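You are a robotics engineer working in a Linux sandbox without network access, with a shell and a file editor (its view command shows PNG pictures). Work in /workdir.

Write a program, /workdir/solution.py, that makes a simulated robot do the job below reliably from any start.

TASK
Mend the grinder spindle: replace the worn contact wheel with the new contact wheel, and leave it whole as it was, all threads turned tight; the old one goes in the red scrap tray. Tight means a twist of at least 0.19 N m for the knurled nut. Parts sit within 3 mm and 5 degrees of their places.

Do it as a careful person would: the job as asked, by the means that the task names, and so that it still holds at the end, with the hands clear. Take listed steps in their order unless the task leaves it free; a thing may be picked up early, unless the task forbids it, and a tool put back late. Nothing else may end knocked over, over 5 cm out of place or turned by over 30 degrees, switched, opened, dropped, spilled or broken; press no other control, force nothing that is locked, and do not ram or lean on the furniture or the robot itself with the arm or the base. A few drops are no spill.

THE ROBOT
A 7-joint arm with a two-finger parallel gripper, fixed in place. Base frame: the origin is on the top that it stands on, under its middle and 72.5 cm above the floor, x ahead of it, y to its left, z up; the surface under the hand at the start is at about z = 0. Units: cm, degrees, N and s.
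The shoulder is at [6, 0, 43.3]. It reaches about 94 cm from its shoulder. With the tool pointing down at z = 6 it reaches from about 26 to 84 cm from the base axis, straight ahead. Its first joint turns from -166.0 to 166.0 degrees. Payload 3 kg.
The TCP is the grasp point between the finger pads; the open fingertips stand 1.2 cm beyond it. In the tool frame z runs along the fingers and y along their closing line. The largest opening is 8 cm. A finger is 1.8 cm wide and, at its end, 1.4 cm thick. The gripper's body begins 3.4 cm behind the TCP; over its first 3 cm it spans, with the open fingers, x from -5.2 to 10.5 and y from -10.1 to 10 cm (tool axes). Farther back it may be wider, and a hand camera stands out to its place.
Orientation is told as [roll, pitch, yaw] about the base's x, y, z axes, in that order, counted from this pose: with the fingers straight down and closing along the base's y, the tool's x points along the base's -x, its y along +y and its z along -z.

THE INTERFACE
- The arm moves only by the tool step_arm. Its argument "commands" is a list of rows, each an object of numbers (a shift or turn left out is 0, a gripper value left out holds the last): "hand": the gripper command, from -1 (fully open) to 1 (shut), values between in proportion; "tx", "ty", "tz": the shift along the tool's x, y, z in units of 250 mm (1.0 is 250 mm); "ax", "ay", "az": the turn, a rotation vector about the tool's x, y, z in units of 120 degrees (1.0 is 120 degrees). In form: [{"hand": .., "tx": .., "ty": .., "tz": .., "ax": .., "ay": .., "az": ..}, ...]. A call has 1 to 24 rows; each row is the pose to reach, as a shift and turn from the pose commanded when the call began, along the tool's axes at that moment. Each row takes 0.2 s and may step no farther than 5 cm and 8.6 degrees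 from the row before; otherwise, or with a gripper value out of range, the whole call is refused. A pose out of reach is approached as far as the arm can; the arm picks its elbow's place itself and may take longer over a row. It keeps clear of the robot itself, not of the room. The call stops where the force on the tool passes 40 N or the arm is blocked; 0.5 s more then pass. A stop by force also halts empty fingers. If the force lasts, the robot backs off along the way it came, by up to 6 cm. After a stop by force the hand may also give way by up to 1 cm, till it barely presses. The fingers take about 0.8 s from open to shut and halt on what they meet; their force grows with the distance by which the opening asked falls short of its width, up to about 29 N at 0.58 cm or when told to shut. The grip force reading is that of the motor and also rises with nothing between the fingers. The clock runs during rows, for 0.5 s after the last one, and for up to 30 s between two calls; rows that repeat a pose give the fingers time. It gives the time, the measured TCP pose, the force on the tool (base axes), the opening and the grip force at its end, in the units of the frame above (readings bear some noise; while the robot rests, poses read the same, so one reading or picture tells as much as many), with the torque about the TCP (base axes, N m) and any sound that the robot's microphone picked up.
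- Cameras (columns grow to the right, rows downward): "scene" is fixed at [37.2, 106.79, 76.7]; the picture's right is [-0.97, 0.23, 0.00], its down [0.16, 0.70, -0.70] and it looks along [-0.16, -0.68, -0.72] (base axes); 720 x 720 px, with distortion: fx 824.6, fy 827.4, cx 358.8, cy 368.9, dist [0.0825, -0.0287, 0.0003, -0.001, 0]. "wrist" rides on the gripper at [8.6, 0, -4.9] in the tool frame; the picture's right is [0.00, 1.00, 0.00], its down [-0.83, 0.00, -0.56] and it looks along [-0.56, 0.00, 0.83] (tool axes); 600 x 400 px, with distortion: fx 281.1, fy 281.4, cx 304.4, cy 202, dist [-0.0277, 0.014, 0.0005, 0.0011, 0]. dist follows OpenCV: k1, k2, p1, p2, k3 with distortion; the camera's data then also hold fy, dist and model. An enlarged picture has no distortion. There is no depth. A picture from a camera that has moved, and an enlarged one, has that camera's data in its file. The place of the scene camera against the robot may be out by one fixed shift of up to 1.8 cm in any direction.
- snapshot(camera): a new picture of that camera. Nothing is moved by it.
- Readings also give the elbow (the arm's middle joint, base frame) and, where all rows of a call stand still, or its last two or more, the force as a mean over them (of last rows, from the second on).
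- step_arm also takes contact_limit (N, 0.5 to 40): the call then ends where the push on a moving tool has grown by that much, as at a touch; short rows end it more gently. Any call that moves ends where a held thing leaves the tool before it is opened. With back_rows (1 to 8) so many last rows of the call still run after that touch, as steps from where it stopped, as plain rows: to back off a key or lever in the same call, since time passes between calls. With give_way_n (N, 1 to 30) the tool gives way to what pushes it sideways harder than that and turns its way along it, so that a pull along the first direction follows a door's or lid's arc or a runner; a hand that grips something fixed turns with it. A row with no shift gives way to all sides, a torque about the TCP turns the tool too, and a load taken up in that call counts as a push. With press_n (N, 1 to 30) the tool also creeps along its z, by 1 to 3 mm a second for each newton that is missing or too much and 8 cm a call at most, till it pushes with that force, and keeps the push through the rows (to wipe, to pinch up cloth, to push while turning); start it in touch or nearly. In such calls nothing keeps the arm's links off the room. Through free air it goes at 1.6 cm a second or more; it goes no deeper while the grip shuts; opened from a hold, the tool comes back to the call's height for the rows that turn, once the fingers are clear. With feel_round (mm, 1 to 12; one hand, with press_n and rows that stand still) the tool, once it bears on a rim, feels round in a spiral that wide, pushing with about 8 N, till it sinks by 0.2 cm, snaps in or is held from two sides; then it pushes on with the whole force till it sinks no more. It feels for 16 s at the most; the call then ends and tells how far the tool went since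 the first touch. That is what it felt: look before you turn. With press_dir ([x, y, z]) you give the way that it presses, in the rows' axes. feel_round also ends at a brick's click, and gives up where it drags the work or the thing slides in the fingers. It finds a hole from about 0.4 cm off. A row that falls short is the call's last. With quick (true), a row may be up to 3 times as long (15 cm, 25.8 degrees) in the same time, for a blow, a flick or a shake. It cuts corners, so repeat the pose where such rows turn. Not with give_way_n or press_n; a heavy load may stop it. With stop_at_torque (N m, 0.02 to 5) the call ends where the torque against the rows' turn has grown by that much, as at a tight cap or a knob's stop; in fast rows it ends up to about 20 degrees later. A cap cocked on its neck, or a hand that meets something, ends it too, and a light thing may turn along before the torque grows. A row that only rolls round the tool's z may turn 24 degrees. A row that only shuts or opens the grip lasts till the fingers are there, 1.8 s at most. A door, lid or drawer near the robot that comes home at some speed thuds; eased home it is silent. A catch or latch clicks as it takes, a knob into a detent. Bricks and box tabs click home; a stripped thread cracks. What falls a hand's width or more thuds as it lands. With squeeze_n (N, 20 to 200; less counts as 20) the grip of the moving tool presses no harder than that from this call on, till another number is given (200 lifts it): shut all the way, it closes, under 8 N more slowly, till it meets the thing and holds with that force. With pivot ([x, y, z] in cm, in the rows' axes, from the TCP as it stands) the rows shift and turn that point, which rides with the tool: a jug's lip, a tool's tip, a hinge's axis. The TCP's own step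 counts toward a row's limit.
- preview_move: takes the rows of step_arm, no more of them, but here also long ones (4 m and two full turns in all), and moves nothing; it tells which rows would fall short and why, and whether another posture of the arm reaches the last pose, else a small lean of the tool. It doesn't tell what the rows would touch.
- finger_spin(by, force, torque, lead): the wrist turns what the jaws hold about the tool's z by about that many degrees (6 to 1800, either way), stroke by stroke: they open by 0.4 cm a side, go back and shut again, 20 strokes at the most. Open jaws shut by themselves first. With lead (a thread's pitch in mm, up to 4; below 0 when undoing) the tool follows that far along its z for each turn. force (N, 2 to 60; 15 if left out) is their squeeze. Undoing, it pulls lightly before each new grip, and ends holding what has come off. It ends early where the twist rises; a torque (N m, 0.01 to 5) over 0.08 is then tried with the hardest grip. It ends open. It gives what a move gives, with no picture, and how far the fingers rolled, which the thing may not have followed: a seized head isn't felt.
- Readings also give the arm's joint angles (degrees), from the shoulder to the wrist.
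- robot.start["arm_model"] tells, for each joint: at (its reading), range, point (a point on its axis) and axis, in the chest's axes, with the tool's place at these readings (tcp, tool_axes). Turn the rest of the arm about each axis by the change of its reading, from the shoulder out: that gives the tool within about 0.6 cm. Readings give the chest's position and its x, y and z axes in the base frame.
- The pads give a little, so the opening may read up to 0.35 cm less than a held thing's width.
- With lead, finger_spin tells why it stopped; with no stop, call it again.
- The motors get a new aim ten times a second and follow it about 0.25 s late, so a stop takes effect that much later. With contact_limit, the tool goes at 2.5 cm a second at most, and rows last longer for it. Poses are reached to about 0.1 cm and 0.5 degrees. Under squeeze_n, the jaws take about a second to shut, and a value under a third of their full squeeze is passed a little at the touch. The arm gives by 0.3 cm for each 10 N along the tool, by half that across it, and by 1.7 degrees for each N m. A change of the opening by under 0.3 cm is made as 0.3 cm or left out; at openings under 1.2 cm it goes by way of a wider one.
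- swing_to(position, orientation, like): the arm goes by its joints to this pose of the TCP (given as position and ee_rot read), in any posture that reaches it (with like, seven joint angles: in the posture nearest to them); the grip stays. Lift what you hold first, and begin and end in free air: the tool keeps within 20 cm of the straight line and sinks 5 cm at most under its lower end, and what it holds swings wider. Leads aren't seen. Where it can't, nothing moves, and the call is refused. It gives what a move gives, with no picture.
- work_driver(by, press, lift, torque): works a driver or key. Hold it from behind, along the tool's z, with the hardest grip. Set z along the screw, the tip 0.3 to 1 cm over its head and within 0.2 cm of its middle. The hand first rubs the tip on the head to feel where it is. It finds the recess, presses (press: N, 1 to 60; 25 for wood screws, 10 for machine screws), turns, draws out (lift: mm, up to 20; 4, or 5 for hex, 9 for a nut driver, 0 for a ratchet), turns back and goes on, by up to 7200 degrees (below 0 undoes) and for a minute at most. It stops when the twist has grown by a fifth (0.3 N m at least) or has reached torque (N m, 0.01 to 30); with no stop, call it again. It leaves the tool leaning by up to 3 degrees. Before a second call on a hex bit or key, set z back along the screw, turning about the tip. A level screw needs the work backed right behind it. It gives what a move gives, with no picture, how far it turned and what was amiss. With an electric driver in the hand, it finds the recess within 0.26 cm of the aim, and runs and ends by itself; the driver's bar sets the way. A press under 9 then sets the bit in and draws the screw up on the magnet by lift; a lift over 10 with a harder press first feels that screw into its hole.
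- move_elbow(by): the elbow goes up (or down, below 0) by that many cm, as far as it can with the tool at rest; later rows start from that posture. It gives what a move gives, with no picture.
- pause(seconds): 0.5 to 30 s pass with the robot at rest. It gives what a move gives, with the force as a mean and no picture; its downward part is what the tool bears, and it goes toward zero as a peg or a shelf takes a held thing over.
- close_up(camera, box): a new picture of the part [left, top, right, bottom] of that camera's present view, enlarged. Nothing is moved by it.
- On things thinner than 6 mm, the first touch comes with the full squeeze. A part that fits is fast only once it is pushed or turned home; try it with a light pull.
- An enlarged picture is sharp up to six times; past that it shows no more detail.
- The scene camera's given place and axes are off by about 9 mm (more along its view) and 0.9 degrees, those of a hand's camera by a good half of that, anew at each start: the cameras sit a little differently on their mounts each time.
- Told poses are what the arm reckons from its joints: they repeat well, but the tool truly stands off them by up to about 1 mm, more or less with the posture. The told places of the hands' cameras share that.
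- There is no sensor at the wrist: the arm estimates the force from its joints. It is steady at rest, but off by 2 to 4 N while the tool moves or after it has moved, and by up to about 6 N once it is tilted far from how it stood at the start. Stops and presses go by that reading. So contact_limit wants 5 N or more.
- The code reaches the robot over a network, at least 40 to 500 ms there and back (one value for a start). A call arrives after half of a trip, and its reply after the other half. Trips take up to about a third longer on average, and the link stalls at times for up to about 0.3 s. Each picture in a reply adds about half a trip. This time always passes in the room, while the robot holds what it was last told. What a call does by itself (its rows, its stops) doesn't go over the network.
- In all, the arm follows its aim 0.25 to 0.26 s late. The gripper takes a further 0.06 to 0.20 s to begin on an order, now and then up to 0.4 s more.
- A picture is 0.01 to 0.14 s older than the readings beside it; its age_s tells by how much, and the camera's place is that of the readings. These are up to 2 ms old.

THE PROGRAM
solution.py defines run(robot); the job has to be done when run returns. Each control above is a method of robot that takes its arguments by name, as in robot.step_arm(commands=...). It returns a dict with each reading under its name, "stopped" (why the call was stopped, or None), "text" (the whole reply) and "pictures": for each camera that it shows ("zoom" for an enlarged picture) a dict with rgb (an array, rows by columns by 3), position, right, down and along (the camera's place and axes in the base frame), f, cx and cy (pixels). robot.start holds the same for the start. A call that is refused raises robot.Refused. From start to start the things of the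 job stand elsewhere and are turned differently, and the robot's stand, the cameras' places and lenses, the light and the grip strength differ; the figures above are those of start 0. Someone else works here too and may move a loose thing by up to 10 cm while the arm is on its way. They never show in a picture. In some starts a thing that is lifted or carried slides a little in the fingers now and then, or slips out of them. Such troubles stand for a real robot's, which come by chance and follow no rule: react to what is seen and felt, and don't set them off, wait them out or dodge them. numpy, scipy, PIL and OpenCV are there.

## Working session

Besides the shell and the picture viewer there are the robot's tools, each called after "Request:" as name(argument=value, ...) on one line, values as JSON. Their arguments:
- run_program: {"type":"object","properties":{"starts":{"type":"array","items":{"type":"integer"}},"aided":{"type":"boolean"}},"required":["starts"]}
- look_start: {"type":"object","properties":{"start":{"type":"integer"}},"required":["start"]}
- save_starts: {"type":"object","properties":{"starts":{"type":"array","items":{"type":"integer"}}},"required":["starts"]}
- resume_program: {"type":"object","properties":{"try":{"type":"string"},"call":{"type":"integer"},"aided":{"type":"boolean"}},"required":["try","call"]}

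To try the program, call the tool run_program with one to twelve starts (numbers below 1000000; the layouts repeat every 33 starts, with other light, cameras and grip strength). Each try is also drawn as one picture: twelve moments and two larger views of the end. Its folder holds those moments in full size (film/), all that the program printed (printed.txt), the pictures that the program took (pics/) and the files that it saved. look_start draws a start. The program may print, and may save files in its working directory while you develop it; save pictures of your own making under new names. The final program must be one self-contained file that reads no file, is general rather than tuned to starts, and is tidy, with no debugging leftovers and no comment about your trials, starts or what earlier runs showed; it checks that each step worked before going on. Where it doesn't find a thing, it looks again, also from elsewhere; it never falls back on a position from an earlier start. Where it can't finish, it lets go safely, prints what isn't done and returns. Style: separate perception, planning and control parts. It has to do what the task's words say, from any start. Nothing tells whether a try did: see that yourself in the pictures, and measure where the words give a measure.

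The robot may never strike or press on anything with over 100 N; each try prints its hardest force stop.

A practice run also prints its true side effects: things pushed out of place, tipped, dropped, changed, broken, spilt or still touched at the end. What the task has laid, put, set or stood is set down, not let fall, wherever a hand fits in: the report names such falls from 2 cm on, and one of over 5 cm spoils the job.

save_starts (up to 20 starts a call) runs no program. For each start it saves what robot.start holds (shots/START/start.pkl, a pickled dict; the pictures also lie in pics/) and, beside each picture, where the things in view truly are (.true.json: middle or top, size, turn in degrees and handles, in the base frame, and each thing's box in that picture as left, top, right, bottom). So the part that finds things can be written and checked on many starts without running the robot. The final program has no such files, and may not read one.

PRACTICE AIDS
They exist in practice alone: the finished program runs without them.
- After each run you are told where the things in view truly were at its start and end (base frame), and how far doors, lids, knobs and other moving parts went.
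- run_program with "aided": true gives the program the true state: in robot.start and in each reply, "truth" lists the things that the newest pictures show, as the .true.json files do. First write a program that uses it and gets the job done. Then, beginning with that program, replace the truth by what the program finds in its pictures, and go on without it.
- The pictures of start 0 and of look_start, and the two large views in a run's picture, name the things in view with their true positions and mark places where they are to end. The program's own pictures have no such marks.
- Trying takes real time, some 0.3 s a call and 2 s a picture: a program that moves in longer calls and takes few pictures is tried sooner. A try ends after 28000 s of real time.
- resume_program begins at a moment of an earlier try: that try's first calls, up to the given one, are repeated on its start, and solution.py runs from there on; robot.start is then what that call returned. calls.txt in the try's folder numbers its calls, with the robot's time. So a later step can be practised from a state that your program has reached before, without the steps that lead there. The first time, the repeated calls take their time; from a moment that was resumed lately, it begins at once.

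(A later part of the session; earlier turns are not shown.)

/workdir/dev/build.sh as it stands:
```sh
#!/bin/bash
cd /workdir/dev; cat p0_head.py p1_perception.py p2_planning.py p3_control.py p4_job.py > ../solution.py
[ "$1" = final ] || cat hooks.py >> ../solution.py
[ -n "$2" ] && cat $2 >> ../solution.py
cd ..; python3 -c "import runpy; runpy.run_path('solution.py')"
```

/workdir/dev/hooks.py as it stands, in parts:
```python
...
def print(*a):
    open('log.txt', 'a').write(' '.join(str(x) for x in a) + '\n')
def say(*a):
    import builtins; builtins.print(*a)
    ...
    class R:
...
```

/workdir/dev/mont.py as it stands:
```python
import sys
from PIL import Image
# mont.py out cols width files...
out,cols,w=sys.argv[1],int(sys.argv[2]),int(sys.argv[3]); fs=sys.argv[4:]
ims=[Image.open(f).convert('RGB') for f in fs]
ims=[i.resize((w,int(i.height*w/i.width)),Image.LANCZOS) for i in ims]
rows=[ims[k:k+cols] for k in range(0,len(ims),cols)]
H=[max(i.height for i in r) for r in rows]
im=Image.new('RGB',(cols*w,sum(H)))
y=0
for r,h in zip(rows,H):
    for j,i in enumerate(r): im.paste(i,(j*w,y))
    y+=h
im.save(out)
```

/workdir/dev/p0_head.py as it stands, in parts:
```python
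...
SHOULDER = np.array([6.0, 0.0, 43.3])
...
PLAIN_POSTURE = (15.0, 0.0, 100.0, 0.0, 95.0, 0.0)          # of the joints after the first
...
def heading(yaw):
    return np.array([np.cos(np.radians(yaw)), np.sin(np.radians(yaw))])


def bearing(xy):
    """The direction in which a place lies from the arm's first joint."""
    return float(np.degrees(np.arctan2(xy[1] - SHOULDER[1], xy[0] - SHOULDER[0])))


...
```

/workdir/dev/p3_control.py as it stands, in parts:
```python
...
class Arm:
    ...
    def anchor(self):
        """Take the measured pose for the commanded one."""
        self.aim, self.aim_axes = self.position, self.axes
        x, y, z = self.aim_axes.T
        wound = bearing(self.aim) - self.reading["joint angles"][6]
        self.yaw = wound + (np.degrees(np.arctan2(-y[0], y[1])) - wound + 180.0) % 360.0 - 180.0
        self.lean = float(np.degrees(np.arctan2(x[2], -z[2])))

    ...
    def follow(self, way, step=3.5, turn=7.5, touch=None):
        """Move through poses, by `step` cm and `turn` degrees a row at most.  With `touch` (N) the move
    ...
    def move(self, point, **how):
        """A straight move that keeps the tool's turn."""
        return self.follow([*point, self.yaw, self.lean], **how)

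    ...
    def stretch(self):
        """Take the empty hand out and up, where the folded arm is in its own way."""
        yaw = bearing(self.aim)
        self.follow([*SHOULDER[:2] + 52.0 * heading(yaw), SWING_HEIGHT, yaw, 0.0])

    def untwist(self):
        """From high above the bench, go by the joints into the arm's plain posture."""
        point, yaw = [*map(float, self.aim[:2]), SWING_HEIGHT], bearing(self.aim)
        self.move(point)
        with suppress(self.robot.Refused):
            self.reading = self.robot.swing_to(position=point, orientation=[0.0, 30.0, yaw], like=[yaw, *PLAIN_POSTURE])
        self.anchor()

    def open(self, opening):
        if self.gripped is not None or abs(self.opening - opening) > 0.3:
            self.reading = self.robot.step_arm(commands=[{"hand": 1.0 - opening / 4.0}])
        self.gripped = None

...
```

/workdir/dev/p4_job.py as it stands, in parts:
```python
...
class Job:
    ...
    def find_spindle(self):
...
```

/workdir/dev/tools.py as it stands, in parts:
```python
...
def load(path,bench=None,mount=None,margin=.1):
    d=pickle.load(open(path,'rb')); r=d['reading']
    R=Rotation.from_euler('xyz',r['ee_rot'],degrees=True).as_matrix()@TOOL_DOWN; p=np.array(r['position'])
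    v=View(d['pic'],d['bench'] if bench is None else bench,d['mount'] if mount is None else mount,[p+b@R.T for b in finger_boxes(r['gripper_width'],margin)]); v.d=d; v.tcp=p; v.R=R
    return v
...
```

Request:
run_program(starts=[34,90,57,117,29,0])

```text
start 34: the program ran to its end; ended at 12 s after 8 calls; force stops 0; side effects: none; picture: runs/056_start34/film.png
truly, at the start (base frame, cm): new contact wheel middle [3.4, 36.9, 2.0], turned -129.0 degrees; clamp flange middle [20.3, 43.3, 8.0], turned -135.0 degrees; spacer sleeve middle [20.3, 43.3, 9.3], turned -135.0 degrees; knurled nut middle [20.3, 43.3, 10.9], turned -135.0 degrees; thread cap middle [20.3, 43.3, 13.1], turned -135.0 degrees; worn contact wheel middle [20.3, 43.3, 5.4], turned -135.0 degrees; red scrap tray top [43.7, 62.4, 0.4], turned -135.0 degrees
truly, at the end (base frame, cm): new contact wheel middle [3.4, 36.9, 2.0], turned -129.0 degrees; clamp flange middle [20.3, 43.3, 8.0], turned -135.0 degrees; spacer sleeve middle [20.3, 43.3, 9.3], turned -135.0 degrees; knurled nut middle [20.3, 43.3, 10.9], turned -135.0 degrees; thread cap middle [20.3, 43.3, 13.1], turned -135.0 degrees; worn contact wheel middle [20.3, 43.3, 5.4], turned -135.0 degrees; red scrap tray top [43.7, 62.4, 0.4], turned -135.0 degrees
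start [-8.91 32.38 33.09  0.    0.  ] [53.2, -51.1, 63.6, 156.6, 51.0, 63.9, 76.5] [-13.3, -13.39, 66.0]
clock: 0.9 | position: [-8.89, 32.39, 33.09] | ee_rot: [0.0, 0.0, 0.0] | contact_force: [-0.1, 0.0, -0.1] | wrist_torque: [0.01, -0.01, 0.0] | gripper_width: 8.0 | grip_force: 0.1 | joint angles: [53.2, -51.1, 63.6, 156.6, 51.0, 63.9, 76.5] | elbow: [-13.3, -13.39, 66.0] | out of reach, approached as far as the arm can: row 1 | chest position: [-0.01, 0.02, 43.32] | chest axes: [[1.0, 0.0, 0.0], [0.0, 1.0, 0.0], [0.0, 0.0, 1.0]]
clock: 1.9 | position: [-8.89, 32.39, 33.09] | ee_rot: [0.0, 0.0, 0.0] | contact_force: [-0.1, 0.1, 0.1] | wrist_torque: [-0.01, -0.01, 0.0] | gripper_width: 8.0 | grip_force: 0.1 | joint angles: [53.2, -51.1, 63.6, 156.6, 51.0, 63.9, 76.5] | elbow: [-13.3, -13.39, 66.0] | out of reach, approached as far as the arm can: row 1 | chest position: [-0.01, 0.02, 43.32] | chest axes: [[1.0, 0.0, 0.0], [0.0, 1.0, 0.0], [0.0, 0.0, 1.0]]
after [ 1.66 46.83 37.83 94.06 11.  ] [-6.7, -82.2, 72.4, 122.4, 65.2, 107.7, -47.9] [-23.8, 11.39, 50.09]
   [step_arm 5.8 [-4.81, 33.72, 34.0] F[0.1, 0.9, 1.2] w8.0 roll None  ["out of reach, approached as far as the arm can: row 3 (row 3: the arm would meet the robot's body; short by 2.8 cm and 7.0 degrees)"]]
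   [step_arm 11.7 [1.66, 46.83, 37.83] F[-0.4, 1.0, 1.1] w8.0 roll None  ["out of reach, approached as far as the arm can: row 5 (row 5: the arm would meet the robot's body; short by 2.1 cm and 3.0 degrees)"]]

start 90: the program ran to its end; ended at 7 s after 5 calls; force stops 0; side effects: none; picture: runs/056_start90/film.png
truly, at the start (base frame, cm): new contact wheel middle [5.9, 33.9, 2.0], turned -129.0 degrees; clamp flange middle [20.3, 43.3, 8.0], turned -135.0 degrees; spacer sleeve middle [20.3, 43.3, 9.3], turned -135.0 degrees; knurled nut middle [20.3, 43.3, 10.9], turned -135.0 degrees; thread cap middle [20.3, 43.3, 13.1], turned -135.0 degrees; worn contact wheel middle [20.3, 43.3, 5.4], turned -135.0 degrees; red scrap tray top [43.7, 62.4, 0.4], turned -135.0 degrees
truly, at the end (base frame, cm): new contact wheel middle [5.9, 33.9, 2.0], turned -129.0 degrees; clamp flange middle [20.3, 43.3, 8.0], turned -135.0 degrees; spacer sleeve middle [20.3, 43.3, 9.3], turned -135.0 degrees; knurled nut middle [20.3, 43.3, 10.9], turned -135.0 degrees; thread cap middle [20.3, 43.3, 13.1], turned -135.0 degrees; worn contact wheel middle [20.3, 43.3, 5.4], turned -135.0 degrees; red scrap tray top [43.7, 62.4, 0.4], turned -135.0 degrees; leaflet middle [42.7, 25.6, 13.3], turned -133.0 degrees
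start [-2.7  40.98 34.41  0.    0.1 ] [52.5, -22.7, 49.9, 148.3, 23.0, 49.1, 84.6] [-3.41, -1.91, 74.49]
clock: 1.2 | position: [-2.71, 40.97, 34.39] | ee_rot: [0.0, 0.0, 0.0] | contact_force: [-0.2, 0.0, -0.2] | wrist_torque: [0.03, 0.0, -0.01] | gripper_width: 8.01 | grip_force: 0.1 | joint angles: [61.5, -19.5, 41.0, 148.7, 17.4, 47.6, 88.9] | elbow: [-1.0, -1.5, 75.19] | out of reach, approached as far as the arm can: row 1 | chest position: [0.02, -0.01, 43.3] | chest axes: [[1.0, 0.0, 0.0], [0.0, 1.0, 0.0], [0.0, 0.0, 1.0]]
clock: 2.5 | position: [-2.69, 40.98, 34.38] | ee_rot: [0.0, 0.0, 0.0] | contact_force: [-0.7, -0.3, 0.6] | wrist_torque: [0.09, -0.21, -0.01] | gripper_width: 8.01 | grip_force: 0.0 | joint angles: [78.2, -16.3, 24.1, 149.0, 9.1, 46.3, 95.1] | elbow: [2.38, -0.91, 75.69] | out of reach, approached as far as the arm can: row 1 | chest position: [0.02, -0.01, 43.3] | chest axes: [[1.0, 0.0, 0.0], [0.0, 1.0, 0.0], [0.0, 0.0, 1.0]]
after [20.95 42.27 34.   70.52 30.  ] [69.3, 7.5, 1.2, 120.6, 0.0, 82.1, 0.2] [10.19, 11.51, 73.6]

start 57: the program ran to its end; ended at 6 s after 5 calls; force stops 0; side effects: none; picture: runs/056_start57/film.png
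truly, at the start (base frame, cm): new contact wheel middle [5.9, 33.9, 2.0], turned -129.0 degrees; clamp flange middle [20.3, 43.3, 8.0], turned -135.0 degrees; spacer sleeve middle [20.3, 43.3, 9.3], turned -135.0 degrees; knurled nut middle [20.3, 43.3, 10.9], turned -135.0 degrees; thread cap middle [20.3, 43.3, 13.1], turned -135.0 degrees; worn contact wheel middle [20.3, 43.3, 5.4], turned -135.0 degrees; red scrap tray top [43.7, 62.4, 0.4], turned -135.0 degrees
truly, at the end (base frame, cm): new contact wheel middle [5.9, 33.9, 2.0], turned -129.0 degrees; clamp flange middle [20.3, 43.3, 8.0], turned -135.0 degrees; spacer sleeve middle [20.3, 43.3, 9.3], turned -135.0 degrees; knurled nut middle [20.3, 43.3, 10.9], turned -135.0 degrees; thread cap middle [20.3, 43.3, 13.1], turned -135.0 degrees; worn contact wheel middle [20.3, 43.3, 5.4], turned -135.0 degrees; red scrap tray top [43.7, 62.4, 0.4], turned -135.0 degrees; leaflet middle [42.7, 25.6, 13.3], turned -133.0 degrees
start [-8.71 54.16 35.51  0.1   0.1 ] [125.3, 7.5, -20.6, 121.4, 3.5, 51.5, 102.6] [1.51, 11.3, 73.59]
clock: 0.9 | position: [-8.68, 54.16, 35.51] | ee_rot: [0.1, 0.1, 0.1] | contact_force: [0.1, -0.1, -0.4] | wrist_torque: [-0.01, -0.05, -0.02] | gripper_width: 8.0 | grip_force: 0.0 | joint angles: [125.3, 7.5, -20.6, 121.4, 3.5, 51.5, 102.6] | elbow: [1.6, 11.29, 73.6] | out of reach, approached as far as the arm can: row 1 | chest position: [0.02, -0.01, 43.29] | chest axes: [[1.0, 0.0, 0.0], [0.0, 1.0, 0.0], [0.0, 0.0, 1.0]]
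clock: 1.8 | position: [-8.69, 54.16, 35.51] | ee_rot: [0.1, 0.1, 0.1] | contact_force: [0.2, 0.1, -0.4] | wrist_torque: [-0.02, -0.05, -0.02] | gripper_width: 8.0 | grip_force: 0.1 | joint angles: [125.3, 7.5, -20.6, 121.4, 3.5, 51.5, 102.6] | elbow: [1.6, 11.29, 73.6] | out of reach, approached as far as the arm can: row 1 | chest position: [0.02, -0.01, 43.29] | chest axes: [[1.0, 0.0, 0.0], [0.0, 1.0, 0.0], [0.0, 0.0, 1.0]]
after [18.32 40.74 34.   73.18 30.  ] [102.4, 4.2, -29.7, 125.6, 1.9, 80.5, -1.7] [8.01, 10.1, 74.3]

start 117: the program ran to its end; ended at 7 s after 5 calls; force stops 0; side effects: none; picture: runs/056_start117/film.png
truly, at the start (base frame, cm): new contact wheel middle [28.2, -8.6, 2.0], turned 92.0 degrees; clamp flange middle [21.2, -25.0, 8.0], turned 90.0 degrees; spacer sleeve middle [21.2, -25.0, 9.3], turned 90.0 degrees; knurled nut middle [21.2, -25.0, 10.9], turned 90.0 degrees; thread cap middle [21.2, -25.0, 13.1], turned 90.0 degrees; worn contact wheel middle [21.2, -25.0, 5.4], turned 90.0 degrees; red scrap tray top [18.2, -55.0, 0.4], turned 90.0 degrees
truly, at the end (base frame, cm): new contact wheel middle [28.2, -8.6, 2.0], turned 92.0 degrees; clamp flange middle [21.2, -25.0, 8.0], turned 90.0 degrees; spacer sleeve middle [21.2, -25.0, 9.3], turned 90.0 degrees; knurled nut middle [21.2, -25.0, 10.9], turned 90.0 degrees; thread cap middle [21.2, -25.0, 13.1], turned 90.0 degrees; worn contact wheel middle [21.2, -25.0, 5.4], turned 90.0 degrees; red scrap tray top [18.2, -55.0, 0.4], turned 90.0 degrees; leaflet middle [-5.9, -39.5, 13.3], turned 91.0 degrees; red scrap tray middle [18.2, -55.0, 1.5], turned 90.0 degrees
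start [ 49.34 -12.64  33.95   0.     0.  ] [22.1, -11.3, -38.4, 143.5, -9.8, 45.9, -9.0] [7.99, -4.7, 75.61]
clock: 1.0 | position: [49.34, -12.64, 33.95] | ee_rot: [0.0, 0.0, 0.0] | contact_force: [0.1, -0.1, 0.1] | wrist_torque: [0.02, 0.02, 0.01] | gripper_width: 8.0 | grip_force: 0.1 | joint angles: [22.1, -11.3, -38.4, 143.5, -9.8, 45.9, -9.0] | elbow: [7.99, -4.7, 75.61] | out of reach, approached as far as the arm can: row 1 | chest position: [0.0, 0.0, 43.3] | chest axes: [[1.0, 0.0, 0.0], [0.0, 1.0, 0.0], [0.0, 0.0, 1.0]]
clock: 2.2 | position: [49.34, -12.64, 33.95] | ee_rot: [0.0, 0.0, 0.0] | contact_force: [0.0, 0.0, 0.1] | wrist_torque: [0.02, 0.03, -0.01] | gripper_width: 8.0 | grip_force: 0.1 | joint angles: [22.1, -11.3, -38.4, 143.5, -9.8, 45.9, -9.0] | elbow: [7.99, -4.7, 75.61] | out of reach, approached as far as the arm can: row 1 | chest position: [0.0, 0.0, 43.3] | chest axes: [[1.0, 0.0, 0.0], [0.0, 1.0, 0.0], [0.0, 0.0, 1.0]]
after [ 25.34 -32.71  34.   -59.41  30.  ] [-3.0, -6.5, -55.8, 134.7, -4.2, 78.8, 3.8] [6.7, -6.91, 75.21]

start 29: the program ran to its end; ended at 5 s after 5 calls; force stops 0; side effects: none; picture: runs/056_start29/film.png
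truly, at the start (base frame, cm): new contact wheel middle [32.8, 1.2, 2.0], turned 153.0 degrees; clamp flange middle [39.7, -16.8, 8.0], turned 135.0 degrees; spacer sleeve middle [39.7, -16.8, 9.3], turned 135.0 degrees; knurled nut middle [39.7, -16.8, 10.9], turned 135.0 degrees; thread cap middle [39.7, -16.8, 13.1], turned 135.0 degrees; worn contact wheel middle [39.7, -16.8, 5.4], turned 135.0 degrees; red scrap tray top [58.8, -40.2, 0.4], turned 135.0 degrees; leaflet middle [18.3, -43.0, 13.3], turned 125.0 degrees; red scrap tray middle [58.8, -40.2, 1.5], turned 135.0 degrees
truly, at the end (base frame, cm): new contact wheel middle [32.8, 1.2, 2.0], turned 153.0 degrees; clamp flange middle [39.7, -16.8, 8.0], turned 135.0 degrees; spacer sleeve middle [39.7, -16.8, 9.3], turned 135.0 degrees; knurled nut middle [39.7, -16.8, 10.9], turned 135.0 degrees; thread cap middle [39.7, -16.8, 13.1], turned 135.0 degrees; worn contact wheel middle [39.7, -16.8, 5.4], turned 135.0 degrees; red scrap tray top [58.8, -40.2, 0.4], turned 135.0 degrees; leaflet middle [18.3, -43.0, 13.3], turned 125.0 degrees; red scrap tray middle [58.8, -40.2, 1.5], turned 135.0 degrees
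start [ 40.32 -27.02  38.49   0.1    0.  ] [14.9, -25.1, -51.3, 142.2, -23.4, 56.4, -20.3] [-0.81, -8.51, 74.09]
clock: 1.4 | position: [40.32, -27.02, 38.49] | ee_rot: [0.0, 0.0, 0.1] | contact_force: [0.0, -1.4, 0.8] | wrist_torque: [0.17, -0.06, -0.09] | gripper_width: 8.01 | grip_force: 0.1 | joint angles: [-9.5, -17.8, -28.1, 142.9, -10.3, 53.3, -30.4] | elbow: [2.69, -3.41, 75.62] | out of reach, approached as far as the arm can: row 1 | chest position: [0.01, 0.01, 43.3] | chest axes: [[1.0, 0.0, 0.0], [0.0, 1.0, 0.0], [0.0, 0.0, 1.0]]
clock: 2.3 | position: [40.33, -27.01, 38.51] | ee_rot: [0.0, 0.0, 0.1] | contact_force: [0.0, -1.2, 0.7] | wrist_torque: [0.16, -0.06, -0.08] | gripper_width: 8.01 | grip_force: 0.0 | joint angles: [-9.4, -17.8, -28.1, 142.9, -10.3, 53.3, -30.3] | elbow: [2.69, -3.41, 75.62] | out of reach, approached as far as the arm can: row 1 | chest position: [0.01, 0.01, 43.3] | chest axes: [[1.0, 0.0, 0.0], [0.0, 1.0, 0.0], [0.0, 0.0, 1.0]]
after [ 39.2  -18.48  34.   -29.1   30.  ] [-8.1, -3.7, -20.8, 134.6, -1.2, 78.7, 0.9] [11.21, -3.7, 75.31]

start 0: the program ran to its end; ended at 9 s after 6 calls; force stops 0; side effects: none; picture: runs/056_start0/film.png
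truly, at the start (base frame, cm): new contact wheel middle [2.1, 33.2, 2.0], turned -125.0 degrees; clamp flange middle [20.3, 43.3, 8.0], turned -135.0 degrees; spacer sleeve middle [20.3, 43.3, 9.3], turned -135.0 degrees; knurled nut middle [20.3, 43.3, 10.9], turned -135.0 degrees; thread cap middle [20.3, 43.3, 13.1], turned -135.0 degrees; worn contact wheel middle [20.3, 43.3, 5.4], turned -135.0 degrees; red scrap tray top [43.7, 62.4, 0.4], turned -135.0 degrees; leaflet middle [41.7, 29.8, 13.3], turned -138.0 degrees
truly, at the end (base frame, cm): new contact wheel middle [2.1, 33.2, 2.0], turned -125.0 degrees; clamp flange middle [20.3, 43.3, 8.0], turned -135.0 degrees; spacer sleeve middle [20.3, 43.3, 9.3], turned -135.0 degrees; knurled nut middle [20.3, 43.3, 10.9], turned -135.0 degrees; thread cap middle [20.3, 43.3, 13.1], turned -135.0 degrees; worn contact wheel middle [20.3, 43.3, 5.4], turned -135.0 degrees; red scrap tray top [43.7, 62.4, 0.4], turned -135.0 degrees; leaflet middle [41.7, 29.8, 13.3], turned -138.0 degrees
start [46.1  15.1  42.35  0.1   0.  ] [19.1, -20.1, 1.5, 141.1, 0.6, 58.9, 20.2] [2.99, -0.81, 75.8]
clock: 1.0 | position: [46.11, 15.09, 42.35] | ee_rot: [0.0, 0.0, 0.0] | contact_force: [0.1, 0.0, -0.3] | wrist_torque: [0.01, 0.0, -0.01] | gripper_width: 8.0 | grip_force: 0.0 | joint angles: [19.1, -20.1, 1.5, 141.1, 0.6, 58.9, 20.2] | elbow: [2.99, -0.81, 75.8] | out of reach, approached as far as the arm can: row 1 | chest position: [-0.0, 0.01, 43.29] | chest axes: [[1.0, 0.0, 0.0], [0.0, 1.0, 0.0], [0.0, 0.0, 1.0]]
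clock: 2.0 | position: [46.1, 15.09, 42.35] | ee_rot: [0.0, 0.0, 0.0] | contact_force: [0.0, 0.0, -0.2] | wrist_torque: [0.01, 0.0, 0.0] | gripper_width: 8.0 | grip_force: 0.0 | joint angles: [19.1, -20.1, 1.5, 141.1, 0.6, 58.9, 20.2] | elbow: [2.99, -0.81, 75.8] | out of reach, approached as far as the arm can: row 1 | chest position: [-0.0, 0.01, 43.29] | chest axes: [[1.0, 0.0, 0.0], [0.0, 1.0, 0.0], [0.0, 0.0, 1.0]]
after [18.15 40.41 34.   73.26 30.  ] [46.8, 3.9, 26.7, 126.0, -1.4, 80.8, 1.2] [9.79, 9.49, 74.3]
```

```bash
cd /workdir; cat > dev/x_start.py <<'E'
def run(robot):
    job = Job(robot); arm = job.arm
    say('start', arm.pose, arm.reading['joint angles'], arm.reading['elbow'])
    b = bearing(arm.aim)
    def swing(name, p, yaw, lean, like):
        try:
            arm.reading = robot.swing_to(position=[float(v) for v in p], orientation=[0.0, lean, float(yaw)], **({'like': [float(v) for v in like]} if like else {})); arm.anchor()
            say(name, 'OK', arm.pose, arm.reading['joint angles'], arm.reading['elbow'], arm.reading['stopped']); return True
        except robot.Refused as e:
            say(name, 'refused', e)
    for name, r, yaw, z, lean, like in (('in place', 36, b, 40, 0, 1), ('out45', 45, b, 40, 0, 1), ('out52', 52, b, 40, 30, 1), ('b100', 48, 100, 40, 30, 1), ('b72', 45, 72, 40, 0, 1), ('b72 high', 50, 72, 55, 0, 1), ('b72 any', 45, 72, 40, 30, 0)):
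        if swing(name, [*SHOULDER[:2] + r * heading(yaw), z], yaw, lean, like and [yaw, *PLAIN_POSTURE]): break
    xy, view, scene = job.find_spindle()
    say('after', arm.pose, arm.reading['joint angles'], arm.reading['elbow'])
    say(''.join(l for l in open('log.txt') if l.startswith(('calib', '   [')) ))
E
dev/build.sh dev x_start.py
```

```text
(no output)
```

Request:
run_program(starts=[34])

```text
start 34: the program ran to its end; ended at 12 s after 13 calls; force stops 0; side effects: none; picture: runs/057_start34/film.png
truly, at the start (base frame, cm): new contact wheel middle [3.4, 36.9, 2.0], turned -129.0 degrees; clamp flange middle [20.3, 43.3, 8.0], turned -135.0 degrees; spacer sleeve middle [20.3, 43.3, 9.3], turned -135.0 degrees; knurled nut middle [20.3, 43.3, 10.9], turned -135.0 degrees; thread cap middle [20.3, 43.3, 13.1], turned -135.0 degrees; worn contact wheel middle [20.3, 43.3, 5.4], turned -135.0 degrees; red scrap tray top [43.7, 62.4, 0.4], turned -135.0 degrees
truly, at the end (base frame, cm): new contact wheel middle [3.4, 36.9, 2.0], turned -129.0 degrees; clamp flange middle [20.3, 43.3, 8.0], turned -135.0 degrees; spacer sleeve middle [20.3, 43.3, 9.3], turned -135.0 degrees; knurled nut middle [20.3, 43.3, 10.9], turned -135.0 degrees; thread cap middle [20.3, 43.3, 13.1], turned -135.0 degrees; worn contact wheel middle [20.3, 43.3, 5.4], turned -135.0 degrees; red scrap tray top [43.7, 62.4, 0.4], turned -135.0 degrees
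start [-8.91 32.38 33.09  0.    0.  ] [53.2, -51.1, 63.6, 156.6, 51.0, 63.9, 76.5] [-13.3, -13.39, 66.0]
in place refused it found no way there; nothing moved
out45 refused it found no way there; nothing moved
out52 refused it found no way there; nothing moved
b100 refused it found no way there; nothing moved
b72 refused it found no way there; nothing moved
b72 high refused it found no way there; nothing moved
b72 any refused it found no way there; nothing moved
after [ 1.51 46.81 37.85 94.   10.9 ] [-6.1, -80.8, 72.8, 122.6, 64.7, 106.8, -47.4] [-23.81, 11.09, 50.79]
   [step_arm 5.4 [-4.83, 33.74, 33.94] F[-1.7, -0.4, -0.5] w8.0 roll None  ["out of reach, approached as far as the arm can: row 3 (row 3: the arm would meet the robot's body; short by 2.8 cm and 7.0 degrees)"]]
   [step_arm 11.5 [1.51, 46.81, 37.85] F[-0.4, 0.6, 0.5] w8.0 roll None  ["out of reach, approached as far as the arm can: row 5 (row 5: the arm would meet the robot's body; short by 2.4 cm and 4.0 degrees)"]]
```

```bash
cd /workdir; cat > /tmp/k.py <<'E'
import pickle, json, numpy as np
from scipy.spatial.transform import Rotation as R
np.set_printoptions(precision=1, suppress=True)
def ray(f,u,v):
    c=json.load(open(f)); d=np.array(c['along'])+(u-c['cx'])/c['f']*np.array(c['right'])+(v-c['cy'])/c['f']*np.array(c['down']); return np.array(c['position']),d
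for f,u,v in (('runs/055_start34/pics/009_wrist.json',42,112),('runs/055_start34/pics/011_wrist.json',85,202),('runs/048_start34/pics/011_scene.json',667,292)):
    o,d=ray(f,u,v); print(o+d*(10.5-o[2])/d[2])
m=pickle.load(open('shots/34/start.pkl','rb'))['arm_model']
def fk(q):
    P=np.array(m['point']+[m['tcp']],float); A=np.array(m['axis'],float)
    for i in range(7):
        r=R.from_rotvec(A[i]*np.radians(q[i]-m['at'][i]))
        P[i+1:]=r.apply(P[i+1:]-P[i])+P[i]; A[i+1:]=r.apply(A[i+1:]) if i<6 else A[i+1:]
    return P+[0,0,43.3]
for q in ([53.2,-51.1,63.6,156.6,51,63.9,76.5],[17.0,-62.2,77.4,121.5,59.8,85.4,-40.8],[-6.1,-80.8,72.8,122.6,64.7,106.8,-47.4],[3.7,-90.3,67.3,130.8,103.0,121.3,67.9]):
    print(fk(q)[2:].tolist().__repr__()[:0], [list(np.round(p,1)) for p in fk(q)[[2,3,4,6,7]]])
E
python3 /tmp/k.py | sed 's/np.float64//g'; cat runs/048_start34/pics/007_scene.json | head -c 300
```

```text
[-16.8  15.5  10.5]
[-16.9  17.5  10.5]
[-16.1  17.1  10.5]
 [[(-8.7), (-19.7), (63.1)], [(-13.3), (-13.4), (66.0)], [(-10.9), (23.8), (53.8)], [(-8.9), (32.4), (43.1)], [(-8.9), (32.4), (33.1)]]
 [[(-20.7), (-8.2), (58.0)], [(-22.3), (-0.2), (59.6)], [(-18.2), (38.8), (60.7)], [(-15.7), (47.3), (50.0)], [(-15.7), (47.3), (40.0)]]
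 [[(-25.0), (3.3), (48.4)], [(-23.8), (11.1), (50.8)], [(-4.8), (44.4), (59.3)], [(1.3), (48.7), (47.7)], [(1.4), (46.8), (37.8)]]
 [[(-25.5), (-2.0), (43.1)], [(-26.0), (5.6), (46.3)], [(-9.4), (38.5), (59.7)], [(-10.9), (46.8), (48.7)], [(-15.7), (47.2), (40.0)]]
{"position": [11.65, 138.02, 100.89], "right": [-0.9872, -0.1596, 0.0], "down": [-0.1083, 0.6701, -0.7344], "along": [0.1172, -0.7249, -0.6788], "f": 962.0, "cx": 358.8, "cy": 368.9, "fy": 965.3, "dist": [0.0825, -0.0287, 0.0003, -0.001, 0], "model": "radial", "age_s": 0.054}
```

```bash
cd /workdir; cat > dev/x_post.py <<'E'
def run(robot):
    job = Job(robot); arm = job.arm
    for pose in ((50, 0, 42, 0, 0), (55, 0, 42, 150, 0), (55, 0, 42, 165, -30), (55, 0, 42, 165, -55)):
        say(arm.follow(pose), arm.pose, arm.reading['joint angles']); robot.snapshot(camera='wrist')
E
dev/build.sh dev x_post.py
```

```text
(no output)
```

Request:
run_program(starts=[32])

```text
start 32: the program ran to its end; ended at 13 s after 9 calls; force stops 0; side effects: none; picture: runs/058_start32/film.png
truly, at the start (base frame, cm): new contact wheel middle [15.1, -15.6, 2.0], turned 111.0 degrees; clamp flange middle [36.2, -20.4, 8.0], turned 135.0 degrees; spacer sleeve middle [36.2, -20.4, 9.3], turned 135.0 degrees; knurled nut middle [36.2, -20.4, 10.9], turned 135.0 degrees; thread cap middle [36.2, -20.4, 13.1], turned 135.0 degrees; worn contact wheel middle [36.2, -20.4, 5.4], turned 135.0 degrees; red scrap tray top [55.3, -43.7, 0.4], turned 135.0 degrees
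truly, at the end (base frame, cm): new contact wheel middle [15.1, -15.6, 2.0], turned 111.0 degrees; clamp flange middle [36.2, -20.4, 8.0], turned 135.0 degrees; spacer sleeve middle [36.2, -20.4, 9.3], turned 135.0 degrees; knurled nut middle [36.2, -20.4, 10.9], turned 135.0 degrees; thread cap middle [36.2, -20.4, 13.1], turned 135.0 degrees; worn contact wheel middle [36.2, -20.4, 5.4], turned 135.0 degrees; red scrap tray top [55.3, -43.7, 0.4], turned 135.0 degrees
True [50.  0. 42.  0.  0.] [1.2, -17.7, -1.2, 139.6, -0.5, 58.2, 0.3]
True [ 55.   0.  42. 150.   0.] [16.7, -9.4, -16.3, 130.6, -2.8, 58.6, -147.8]
True [ 55.   0.  42. 165. -30.] [15.1, 9.5, -18.9, 106.2, 8.4, 94.4, -171.3]
True [ 55.   0.  42. 165. -55.] [9.4, 28.1, -17.5, 84.7, 14.1, 123.4, -174.0]
```

```bash
cd /workdir; python3 dev/mont.py /tmp/a.png 2 800 $(ls runs/058_start32/pics/*wrist.png | tail -2)
```

```text
(no output)
```

View /tmp/a.png

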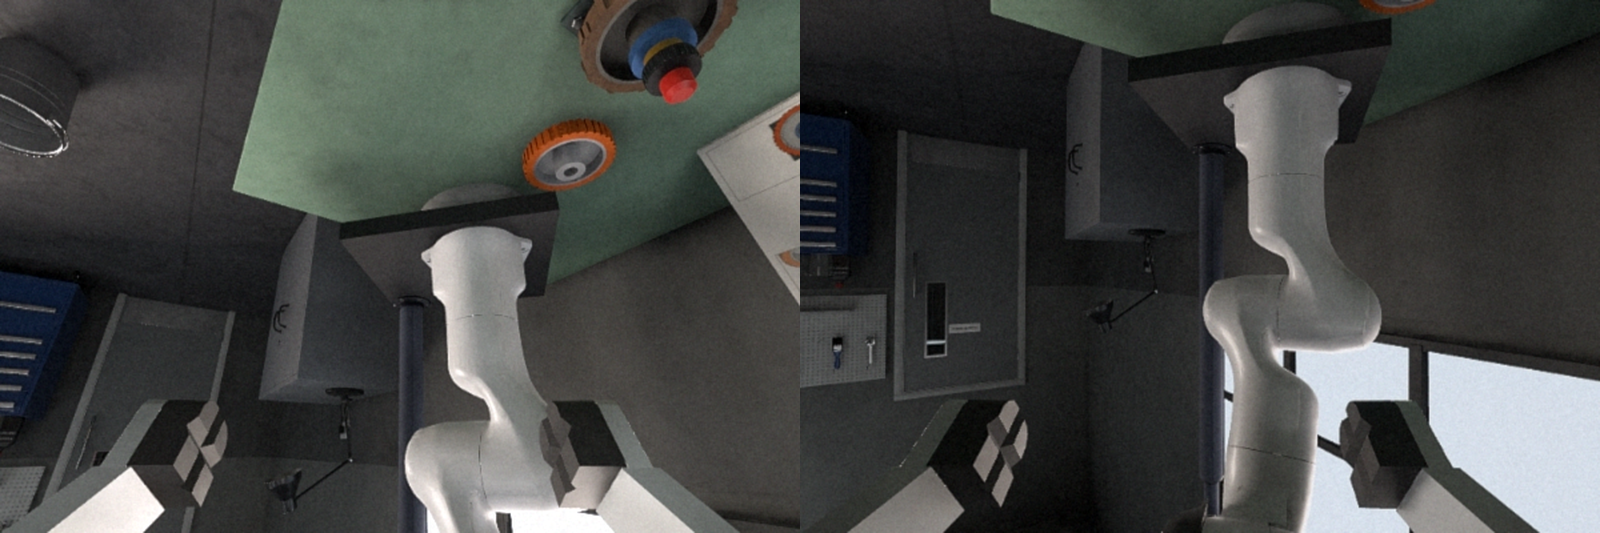

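```bash
cd /workdir; cat > dev/x_start.py <<'E'
def run(robot):
    job = Job(robot); arm = job.arm
    def st(name): say(name, arm.pose, arm.reading['joint angles'], arm.reading['elbow'], [l for l in arm.reading['text'].split('\n') if l.startswith('out of')])
    st('start')
    b = bearing(arm.aim)
    def elbow(by):
        arm.reading = robot.move_elbow(by=by); arm.anchor(); st(f'elbow {by}')
    for by in (1.0, 3.0): elbow(by)
    for yaw in (60, 115, 180):
        arm.follow([*arm.aim, yaw, 0]); st('yaw'); elbow(10.0)
    arm.untwist(); st('untwist')
E
dev/build.sh dev x_start.py
```

```text
(no output)
```

Request:
run_program(starts=[34])

```text
start 34: the program ran to its end; ended at 16 s after 10 calls; force stops 0; side effects: none; picture: runs/059_start34/film.png
truly, at the start (base frame, cm): new contact wheel middle [3.4, 36.9, 2.0], turned -129.0 degrees; clamp flange middle [20.3, 43.3, 8.0], turned -135.0 degrees; spacer sleeve middle [20.3, 43.3, 9.3], turned -135.0 degrees; knurled nut middle [20.3, 43.3, 10.9], turned -135.0 degrees; thread cap middle [20.3, 43.3, 13.1], turned -135.0 degrees; worn contact wheel middle [20.3, 43.3, 5.4], turned -135.0 degrees; red scrap tray top [43.7, 62.4, 0.4], turned -135.0 degrees
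truly, at the end (base frame, cm): new contact wheel middle [3.4, 36.9, 2.0], turned -129.0 degrees; clamp flange middle [20.3, 43.3, 8.0], turned -135.0 degrees; spacer sleeve middle [20.3, 43.3, 9.3], turned -135.0 degrees; knurled nut middle [20.3, 43.3, 10.9], turned -135.0 degrees; thread cap middle [20.3, 43.3, 13.1], turned -135.0 degrees; worn contact wheel middle [20.3, 43.3, 5.4], turned -135.0 degrees; red scrap tray top [43.7, 62.4, 0.4], turned -135.0 degrees
start [-8.91 32.38 33.09  0.    0.  ] [53.2, -51.1, 63.6, 156.6, 51.0, 63.9, 76.5] [-13.3, -13.39, 66.0] []
elbow 1.0 [-8.89 32.39 33.09  0.    0.  ] [53.2, -51.1, 63.6, 156.6, 51.0, 63.9, 76.5] [-13.3, -13.39, 66.0] []
elbow 3.0 [-8.89 32.39 33.09  0.    0.  ] [53.2, -51.1, 63.6, 156.6, 51.0, 63.9, 76.5] [-13.3, -13.39, 66.0] ['out of reach, approached as far as the arm can: row 1']
yaw [-8.89 32.39 33.09 60.    0.  ] [53.1, -51.2, 63.7, 156.6, 51.1, 64.0, 16.3] [-13.3, -13.39, 66.0] []
elbow 10.0 [-8.9  32.37 33.06 60.1   0.1 ] [53.1, -51.1, 63.7, 156.6, 51.1, 64.0, 16.3] [-13.3, -13.39, 66.0] ['out of reach, approached as far as the arm can: row 1']
yaw [ -8.9   32.37  33.06 115.     0.  ] [53.5, -50.7, 63.5, 156.7, 50.6, 63.6, -38.1] [-13.09, -13.4, 66.19] []
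elbow 10.0 [ -8.93  32.37  33.07 114.9    0.  ] [53.5, -50.7, 63.5, 156.7, 50.6, 63.6, -38.0] [-13.09, -13.4, 66.19] ['out of reach, approached as far as the arm can: row 1']
yaw [ -8.93  32.37  33.07 180.     0.  ] [54.2, -49.8, 63.0, 156.7, 49.7, 62.8, -102.5] [-12.69, -13.3, 66.61] []
elbow 10.0 [ -8.93  32.4   33.1  179.9    0.1 ] [54.1, -49.8, 63.0, 156.7, 49.8, 62.8, -102.4] [-12.69, -13.3, 66.61] ['out of reach, approached as far as the arm can: row 1']
untwist [ -8.91  32.41  40.   179.9    0.1 ] [53.0, -57.5, 55.1, 151.3, 45.3, 76.0, -102.9] [-13.91, -15.21, 64.3] []
```

```bash
cd /workdir; cat > dev/x_start.py <<'E'
def run(robot):
    job = Job(robot); arm = job.arm
    def st(name): say(name, arm.pose, arm.reading['joint angles'], arm.reading['elbow'], [l for l in arm.reading['text'].split('\n') if l.startswith('out of')])
    st('start')
    def elbow(by):
        arm.reading = robot.move_elbow(by=by); arm.anchor(); st(f'elbow {by}')
    def swing(name, p, yaw, lean, like):
        try:
            arm.reading = robot.swing_to(position=[float(v) for v in p], orientation=[0.0, lean, float(yaw)], **({'like': [float(v) for v in like]} if like else {})); arm.anchor()
            st(name + ' OK'); return True
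        except robot.Refused as e:
            say(name, 'refused', e)
    for z in (40, 46, 52):
        arm.move([*arm.aim[:2], z]); st('up')
        if swing('b72', [*SHOULDER[:2] + 48 * heading(72), 40], 72, 30, [72, *PLAIN_POSTURE]): return
        elbow(10.0)
    arm.stretch(); st('stretch')
    if swing('b72', [*SHOULDER[:2] + 48 * heading(72), 40], 72, 30, [72, *PLAIN_POSTURE]): return
    elbow(10.0)
    arm.untwist(); st('untwist')
E
dev/build.sh dev x_start.py
```

```text
(no output)
```

Request:
run_program(starts=[34])

```text
start 34: the program ran to its end; ended at 16 s after 14 calls; force stops 0; side effects: none; picture: runs/060_start34/film.png
truly, at the start (base frame, cm): new contact wheel middle [3.4, 36.9, 2.0], turned -129.0 degrees; clamp flange middle [20.3, 43.3, 8.0], turned -135.0 degrees; spacer sleeve middle [20.3, 43.3, 9.3], turned -135.0 degrees; knurled nut middle [20.3, 43.3, 10.9], turned -135.0 degrees; thread cap middle [20.3, 43.3, 13.1], turned -135.0 degrees; worn contact wheel middle [20.3, 43.3, 5.4], turned -135.0 degrees; red scrap tray top [43.7, 62.4, 0.4], turned -135.0 degrees
truly, at the end (base frame, cm): new contact wheel middle [3.4, 36.9, 2.0], turned -129.0 degrees; clamp flange middle [20.3, 43.3, 8.0], turned -135.0 degrees; spacer sleeve middle [20.3, 43.3, 9.3], turned -135.0 degrees; knurled nut middle [20.3, 43.3, 10.9], turned -135.0 degrees; thread cap middle [20.3, 43.3, 13.1], turned -135.0 degrees; worn contact wheel middle [20.3, 43.3, 5.4], turned -135.0 degrees; red scrap tray top [43.7, 62.4, 0.4], turned -135.0 degrees
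start [-8.91 32.38 33.09  0.    0.  ] [53.2, -51.1, 63.6, 156.6, 51.0, 63.9, 76.5] [-13.3, -13.39, 66.0] []
up [-8.91 32.38 40.    0.    0.  ] [53.5, -56.8, 54.7, 151.4, 44.9, 75.6, 77.3] [-13.61, -15.2, 64.58] []
b72 refused it found no way there; nothing moved
elbow 10.0 [-8.87 32.42 39.99  0.    0.  ] [53.5, -56.8, 54.7, 151.4, 44.9, 75.6, 77.3] [-13.61, -15.2, 64.58] ['out of reach, approached as far as the arm can: row 1']
up [-8.87 32.42 46.    0.    0.  ] [51.7, -59.3, 48.9, 145.0, 40.6, 84.6, 77.4] [-13.98, -15.3, 64.11] []
b72 refused it found no way there; nothing moved
elbow 10.0 [-8.88 32.4  46.03  0.    0.  ] [51.7, -59.3, 48.9, 145.0, 40.6, 84.6, 77.4] [-13.98, -15.3, 64.11] ['out of reach, approached as far as the arm can: row 1']
up [-8.88 32.4  52.    0.    0.  ] [48.7, -59.5, 44.5, 137.2, 37.3, 92.6, 77.2] [-14.3, -14.4, 64.39] []
b72 refused it found no way there; nothing moved
elbow 10.0 [-8.87 32.42 52.    0.1   0.  ] [48.8, -59.5, 44.5, 137.2, 37.3, 92.6, 77.2] [-14.3, -14.4, 64.39] ['out of reach, approached as far as the arm can: row 1']
stretch [-15.68  47.27  40.   114.64   0.  ] [16.8, -62.9, 77.1, 121.5, 60.5, 86.1, -41.6] [-22.51, -0.21, 59.3] []
b72 refused it found no way there; nothing moved
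elbow 10.0 [-15.65  47.25  40.03 114.7    0.  ] [16.8, -62.9, 77.1, 121.6, 60.5, 86.1, -41.5] [-22.51, -0.21, 59.3] ['out of reach, approached as far as the arm can: row 1']
untwist [-15.65  47.25  40.03 114.7    0.  ] [16.8, -62.9, 77.1, 121.6, 60.5, 86.1, -41.5] [-22.51, -0.21, 59.3] []
```

```bash
cd /workdir; cat > dev/x_post.py <<'E'
def run(robot):
    job = Job(robot); arm = job.arm
    def st(name): say(name, arm.pose, arm.reading['joint angles'], arm.reading['elbow'], [l for l in arm.reading['text'].split('\n') if l.startswith('out of')])
    arm.stretch()
    for pose in ((-22, 62, 50, 180, 0), (-22, 62, 50, 260, 0), (-22, 62, 50, 260, -35), (-22, 66, 55, 260, -60)):
        arm.follow(pose); st('p'); robot.snapshot(camera='wrist')
E
dev/build.sh dev x_post.py
```

```text
(no output)
```

Request:
run_program(starts=[34])

```text
start 34: the program ran to its end; ended at 12 s after 9 calls; force stops 0; side effects: none; picture: runs/061_start34/film.png
truly, at the start (base frame, cm): new contact wheel middle [3.4, 36.9, 2.0], turned -129.0 degrees; clamp flange middle [20.3, 43.3, 8.0], turned -135.0 degrees; spacer sleeve middle [20.3, 43.3, 9.3], turned -135.0 degrees; knurled nut middle [20.3, 43.3, 10.9], turned -135.0 degrees; thread cap middle [20.3, 43.3, 13.1], turned -135.0 degrees; worn contact wheel middle [20.3, 43.3, 5.4], turned -135.0 degrees; red scrap tray top [43.7, 62.4, 0.4], turned -135.0 degrees
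truly, at the end (base frame, cm): new contact wheel middle [3.4, 36.9, 2.0], turned -129.0 degrees; clamp flange middle [20.3, 43.3, 8.0], turned -135.0 degrees; spacer sleeve middle [20.3, 43.3, 9.3], turned -135.0 degrees; knurled nut middle [20.3, 43.3, 10.9], turned -135.0 degrees; thread cap middle [20.3, 43.3, 13.1], turned -135.0 degrees; worn contact wheel middle [20.3, 43.3, 5.4], turned -135.0 degrees; red scrap tray top [43.7, 62.4, 0.4], turned -135.0 degrees
p [-19.43  56.21  46.06 154.4   -0.1 ] [-4.1, -71.0, 75.0, 94.6, 69.4, 102.6, -77.9] [-22.5, 10.02, 55.6] ["out of reach, approached as far as the arm can: row 7 (row 7: the arm would meet the robot's body; short by 1.9 cm and 7.0 degrees)"]
p [-19.49  56.19  46.07 155.2   -0.1 ] [-3.9, -70.9, 75.1, 94.7, 69.4, 102.4, -78.6] [-22.6, 9.99, 55.61] ["out of reach, approached as far as the arm can: row 2 (row 2: the arm would meet the robot's body; short by 0.7 cm and 10.0 degrees)"]
p [-19.62  56.43  46.24 158.5   -1.2 ] [-4.7, -72.3, 74.0, 94.5, 71.8, 103.8, -82.3] [-22.71, 10.29, 55.1] ["out of reach, approached as far as the arm can: row 2 (row 2: the arm would meet the robot's body; short by 0.5 cm and 7.0 degrees)"]
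p [-19.59  56.42  46.22 158.9   -1.4 ] [-4.4, -72.4, 73.9, 94.9, 71.9, 103.4, -82.8] [-22.7, 10.2, 55.08] ["out of reach, approached as far as the arm can: row 1 (row 1: the arm would meet the robot's body; short by 0.4 cm and 3.0 degrees)"]
```

```bash
cd /workdir; python3 - <<'E'
import pickle
for k in (1,2,3):
    d=pickle.load(open(f'runs/048_start34/v00{k}.pkl','rb'))['reading']; print(d['joint angles'], d['elbow'], d['position'])
E
python3 dev/mont.py /tmp/a.png 3 600 $(ls runs/061_start34/pics/*wrist.png | tail -1) shots/34/pics/000_scene.png shots/34/pics/000_wrist.png runs/061_start34/film/$(ls runs/061_start34/film | sed -n 3p) runs/061_start34/film/$(ls runs/061_start34/film | sed -n 5p) runs/061_start34/film/$(ls runs/061_start34/film | sed -n 9p); ls runs/061_start34/film
```

```text
[33.8, -72.7, 68.0, 154.3, 65.9, 86.2, 48.0] [-22.59, -9.89, 55.61] [-4.81, 33.78, 33.95]
[33.9, -72.8, 68.0, 154.3, 65.9, 86.2, 48.1] [-22.6, -10.01, 55.59] [-4.84, 33.77, 33.95]
[33.9, -72.8, 68.0, 154.3, 65.9, 86.2, 48.1] [-22.6, -10.01, 55.59] [-4.84, 33.77, 33.95]
00_0s.png
01_0s.png
02_0s.png
03_7s.png
04_7s.png
05_7s.png
06_7s.png
07_7s.png
08_7s.png
09_12s.png
10_12s.png
11_12s.png
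```

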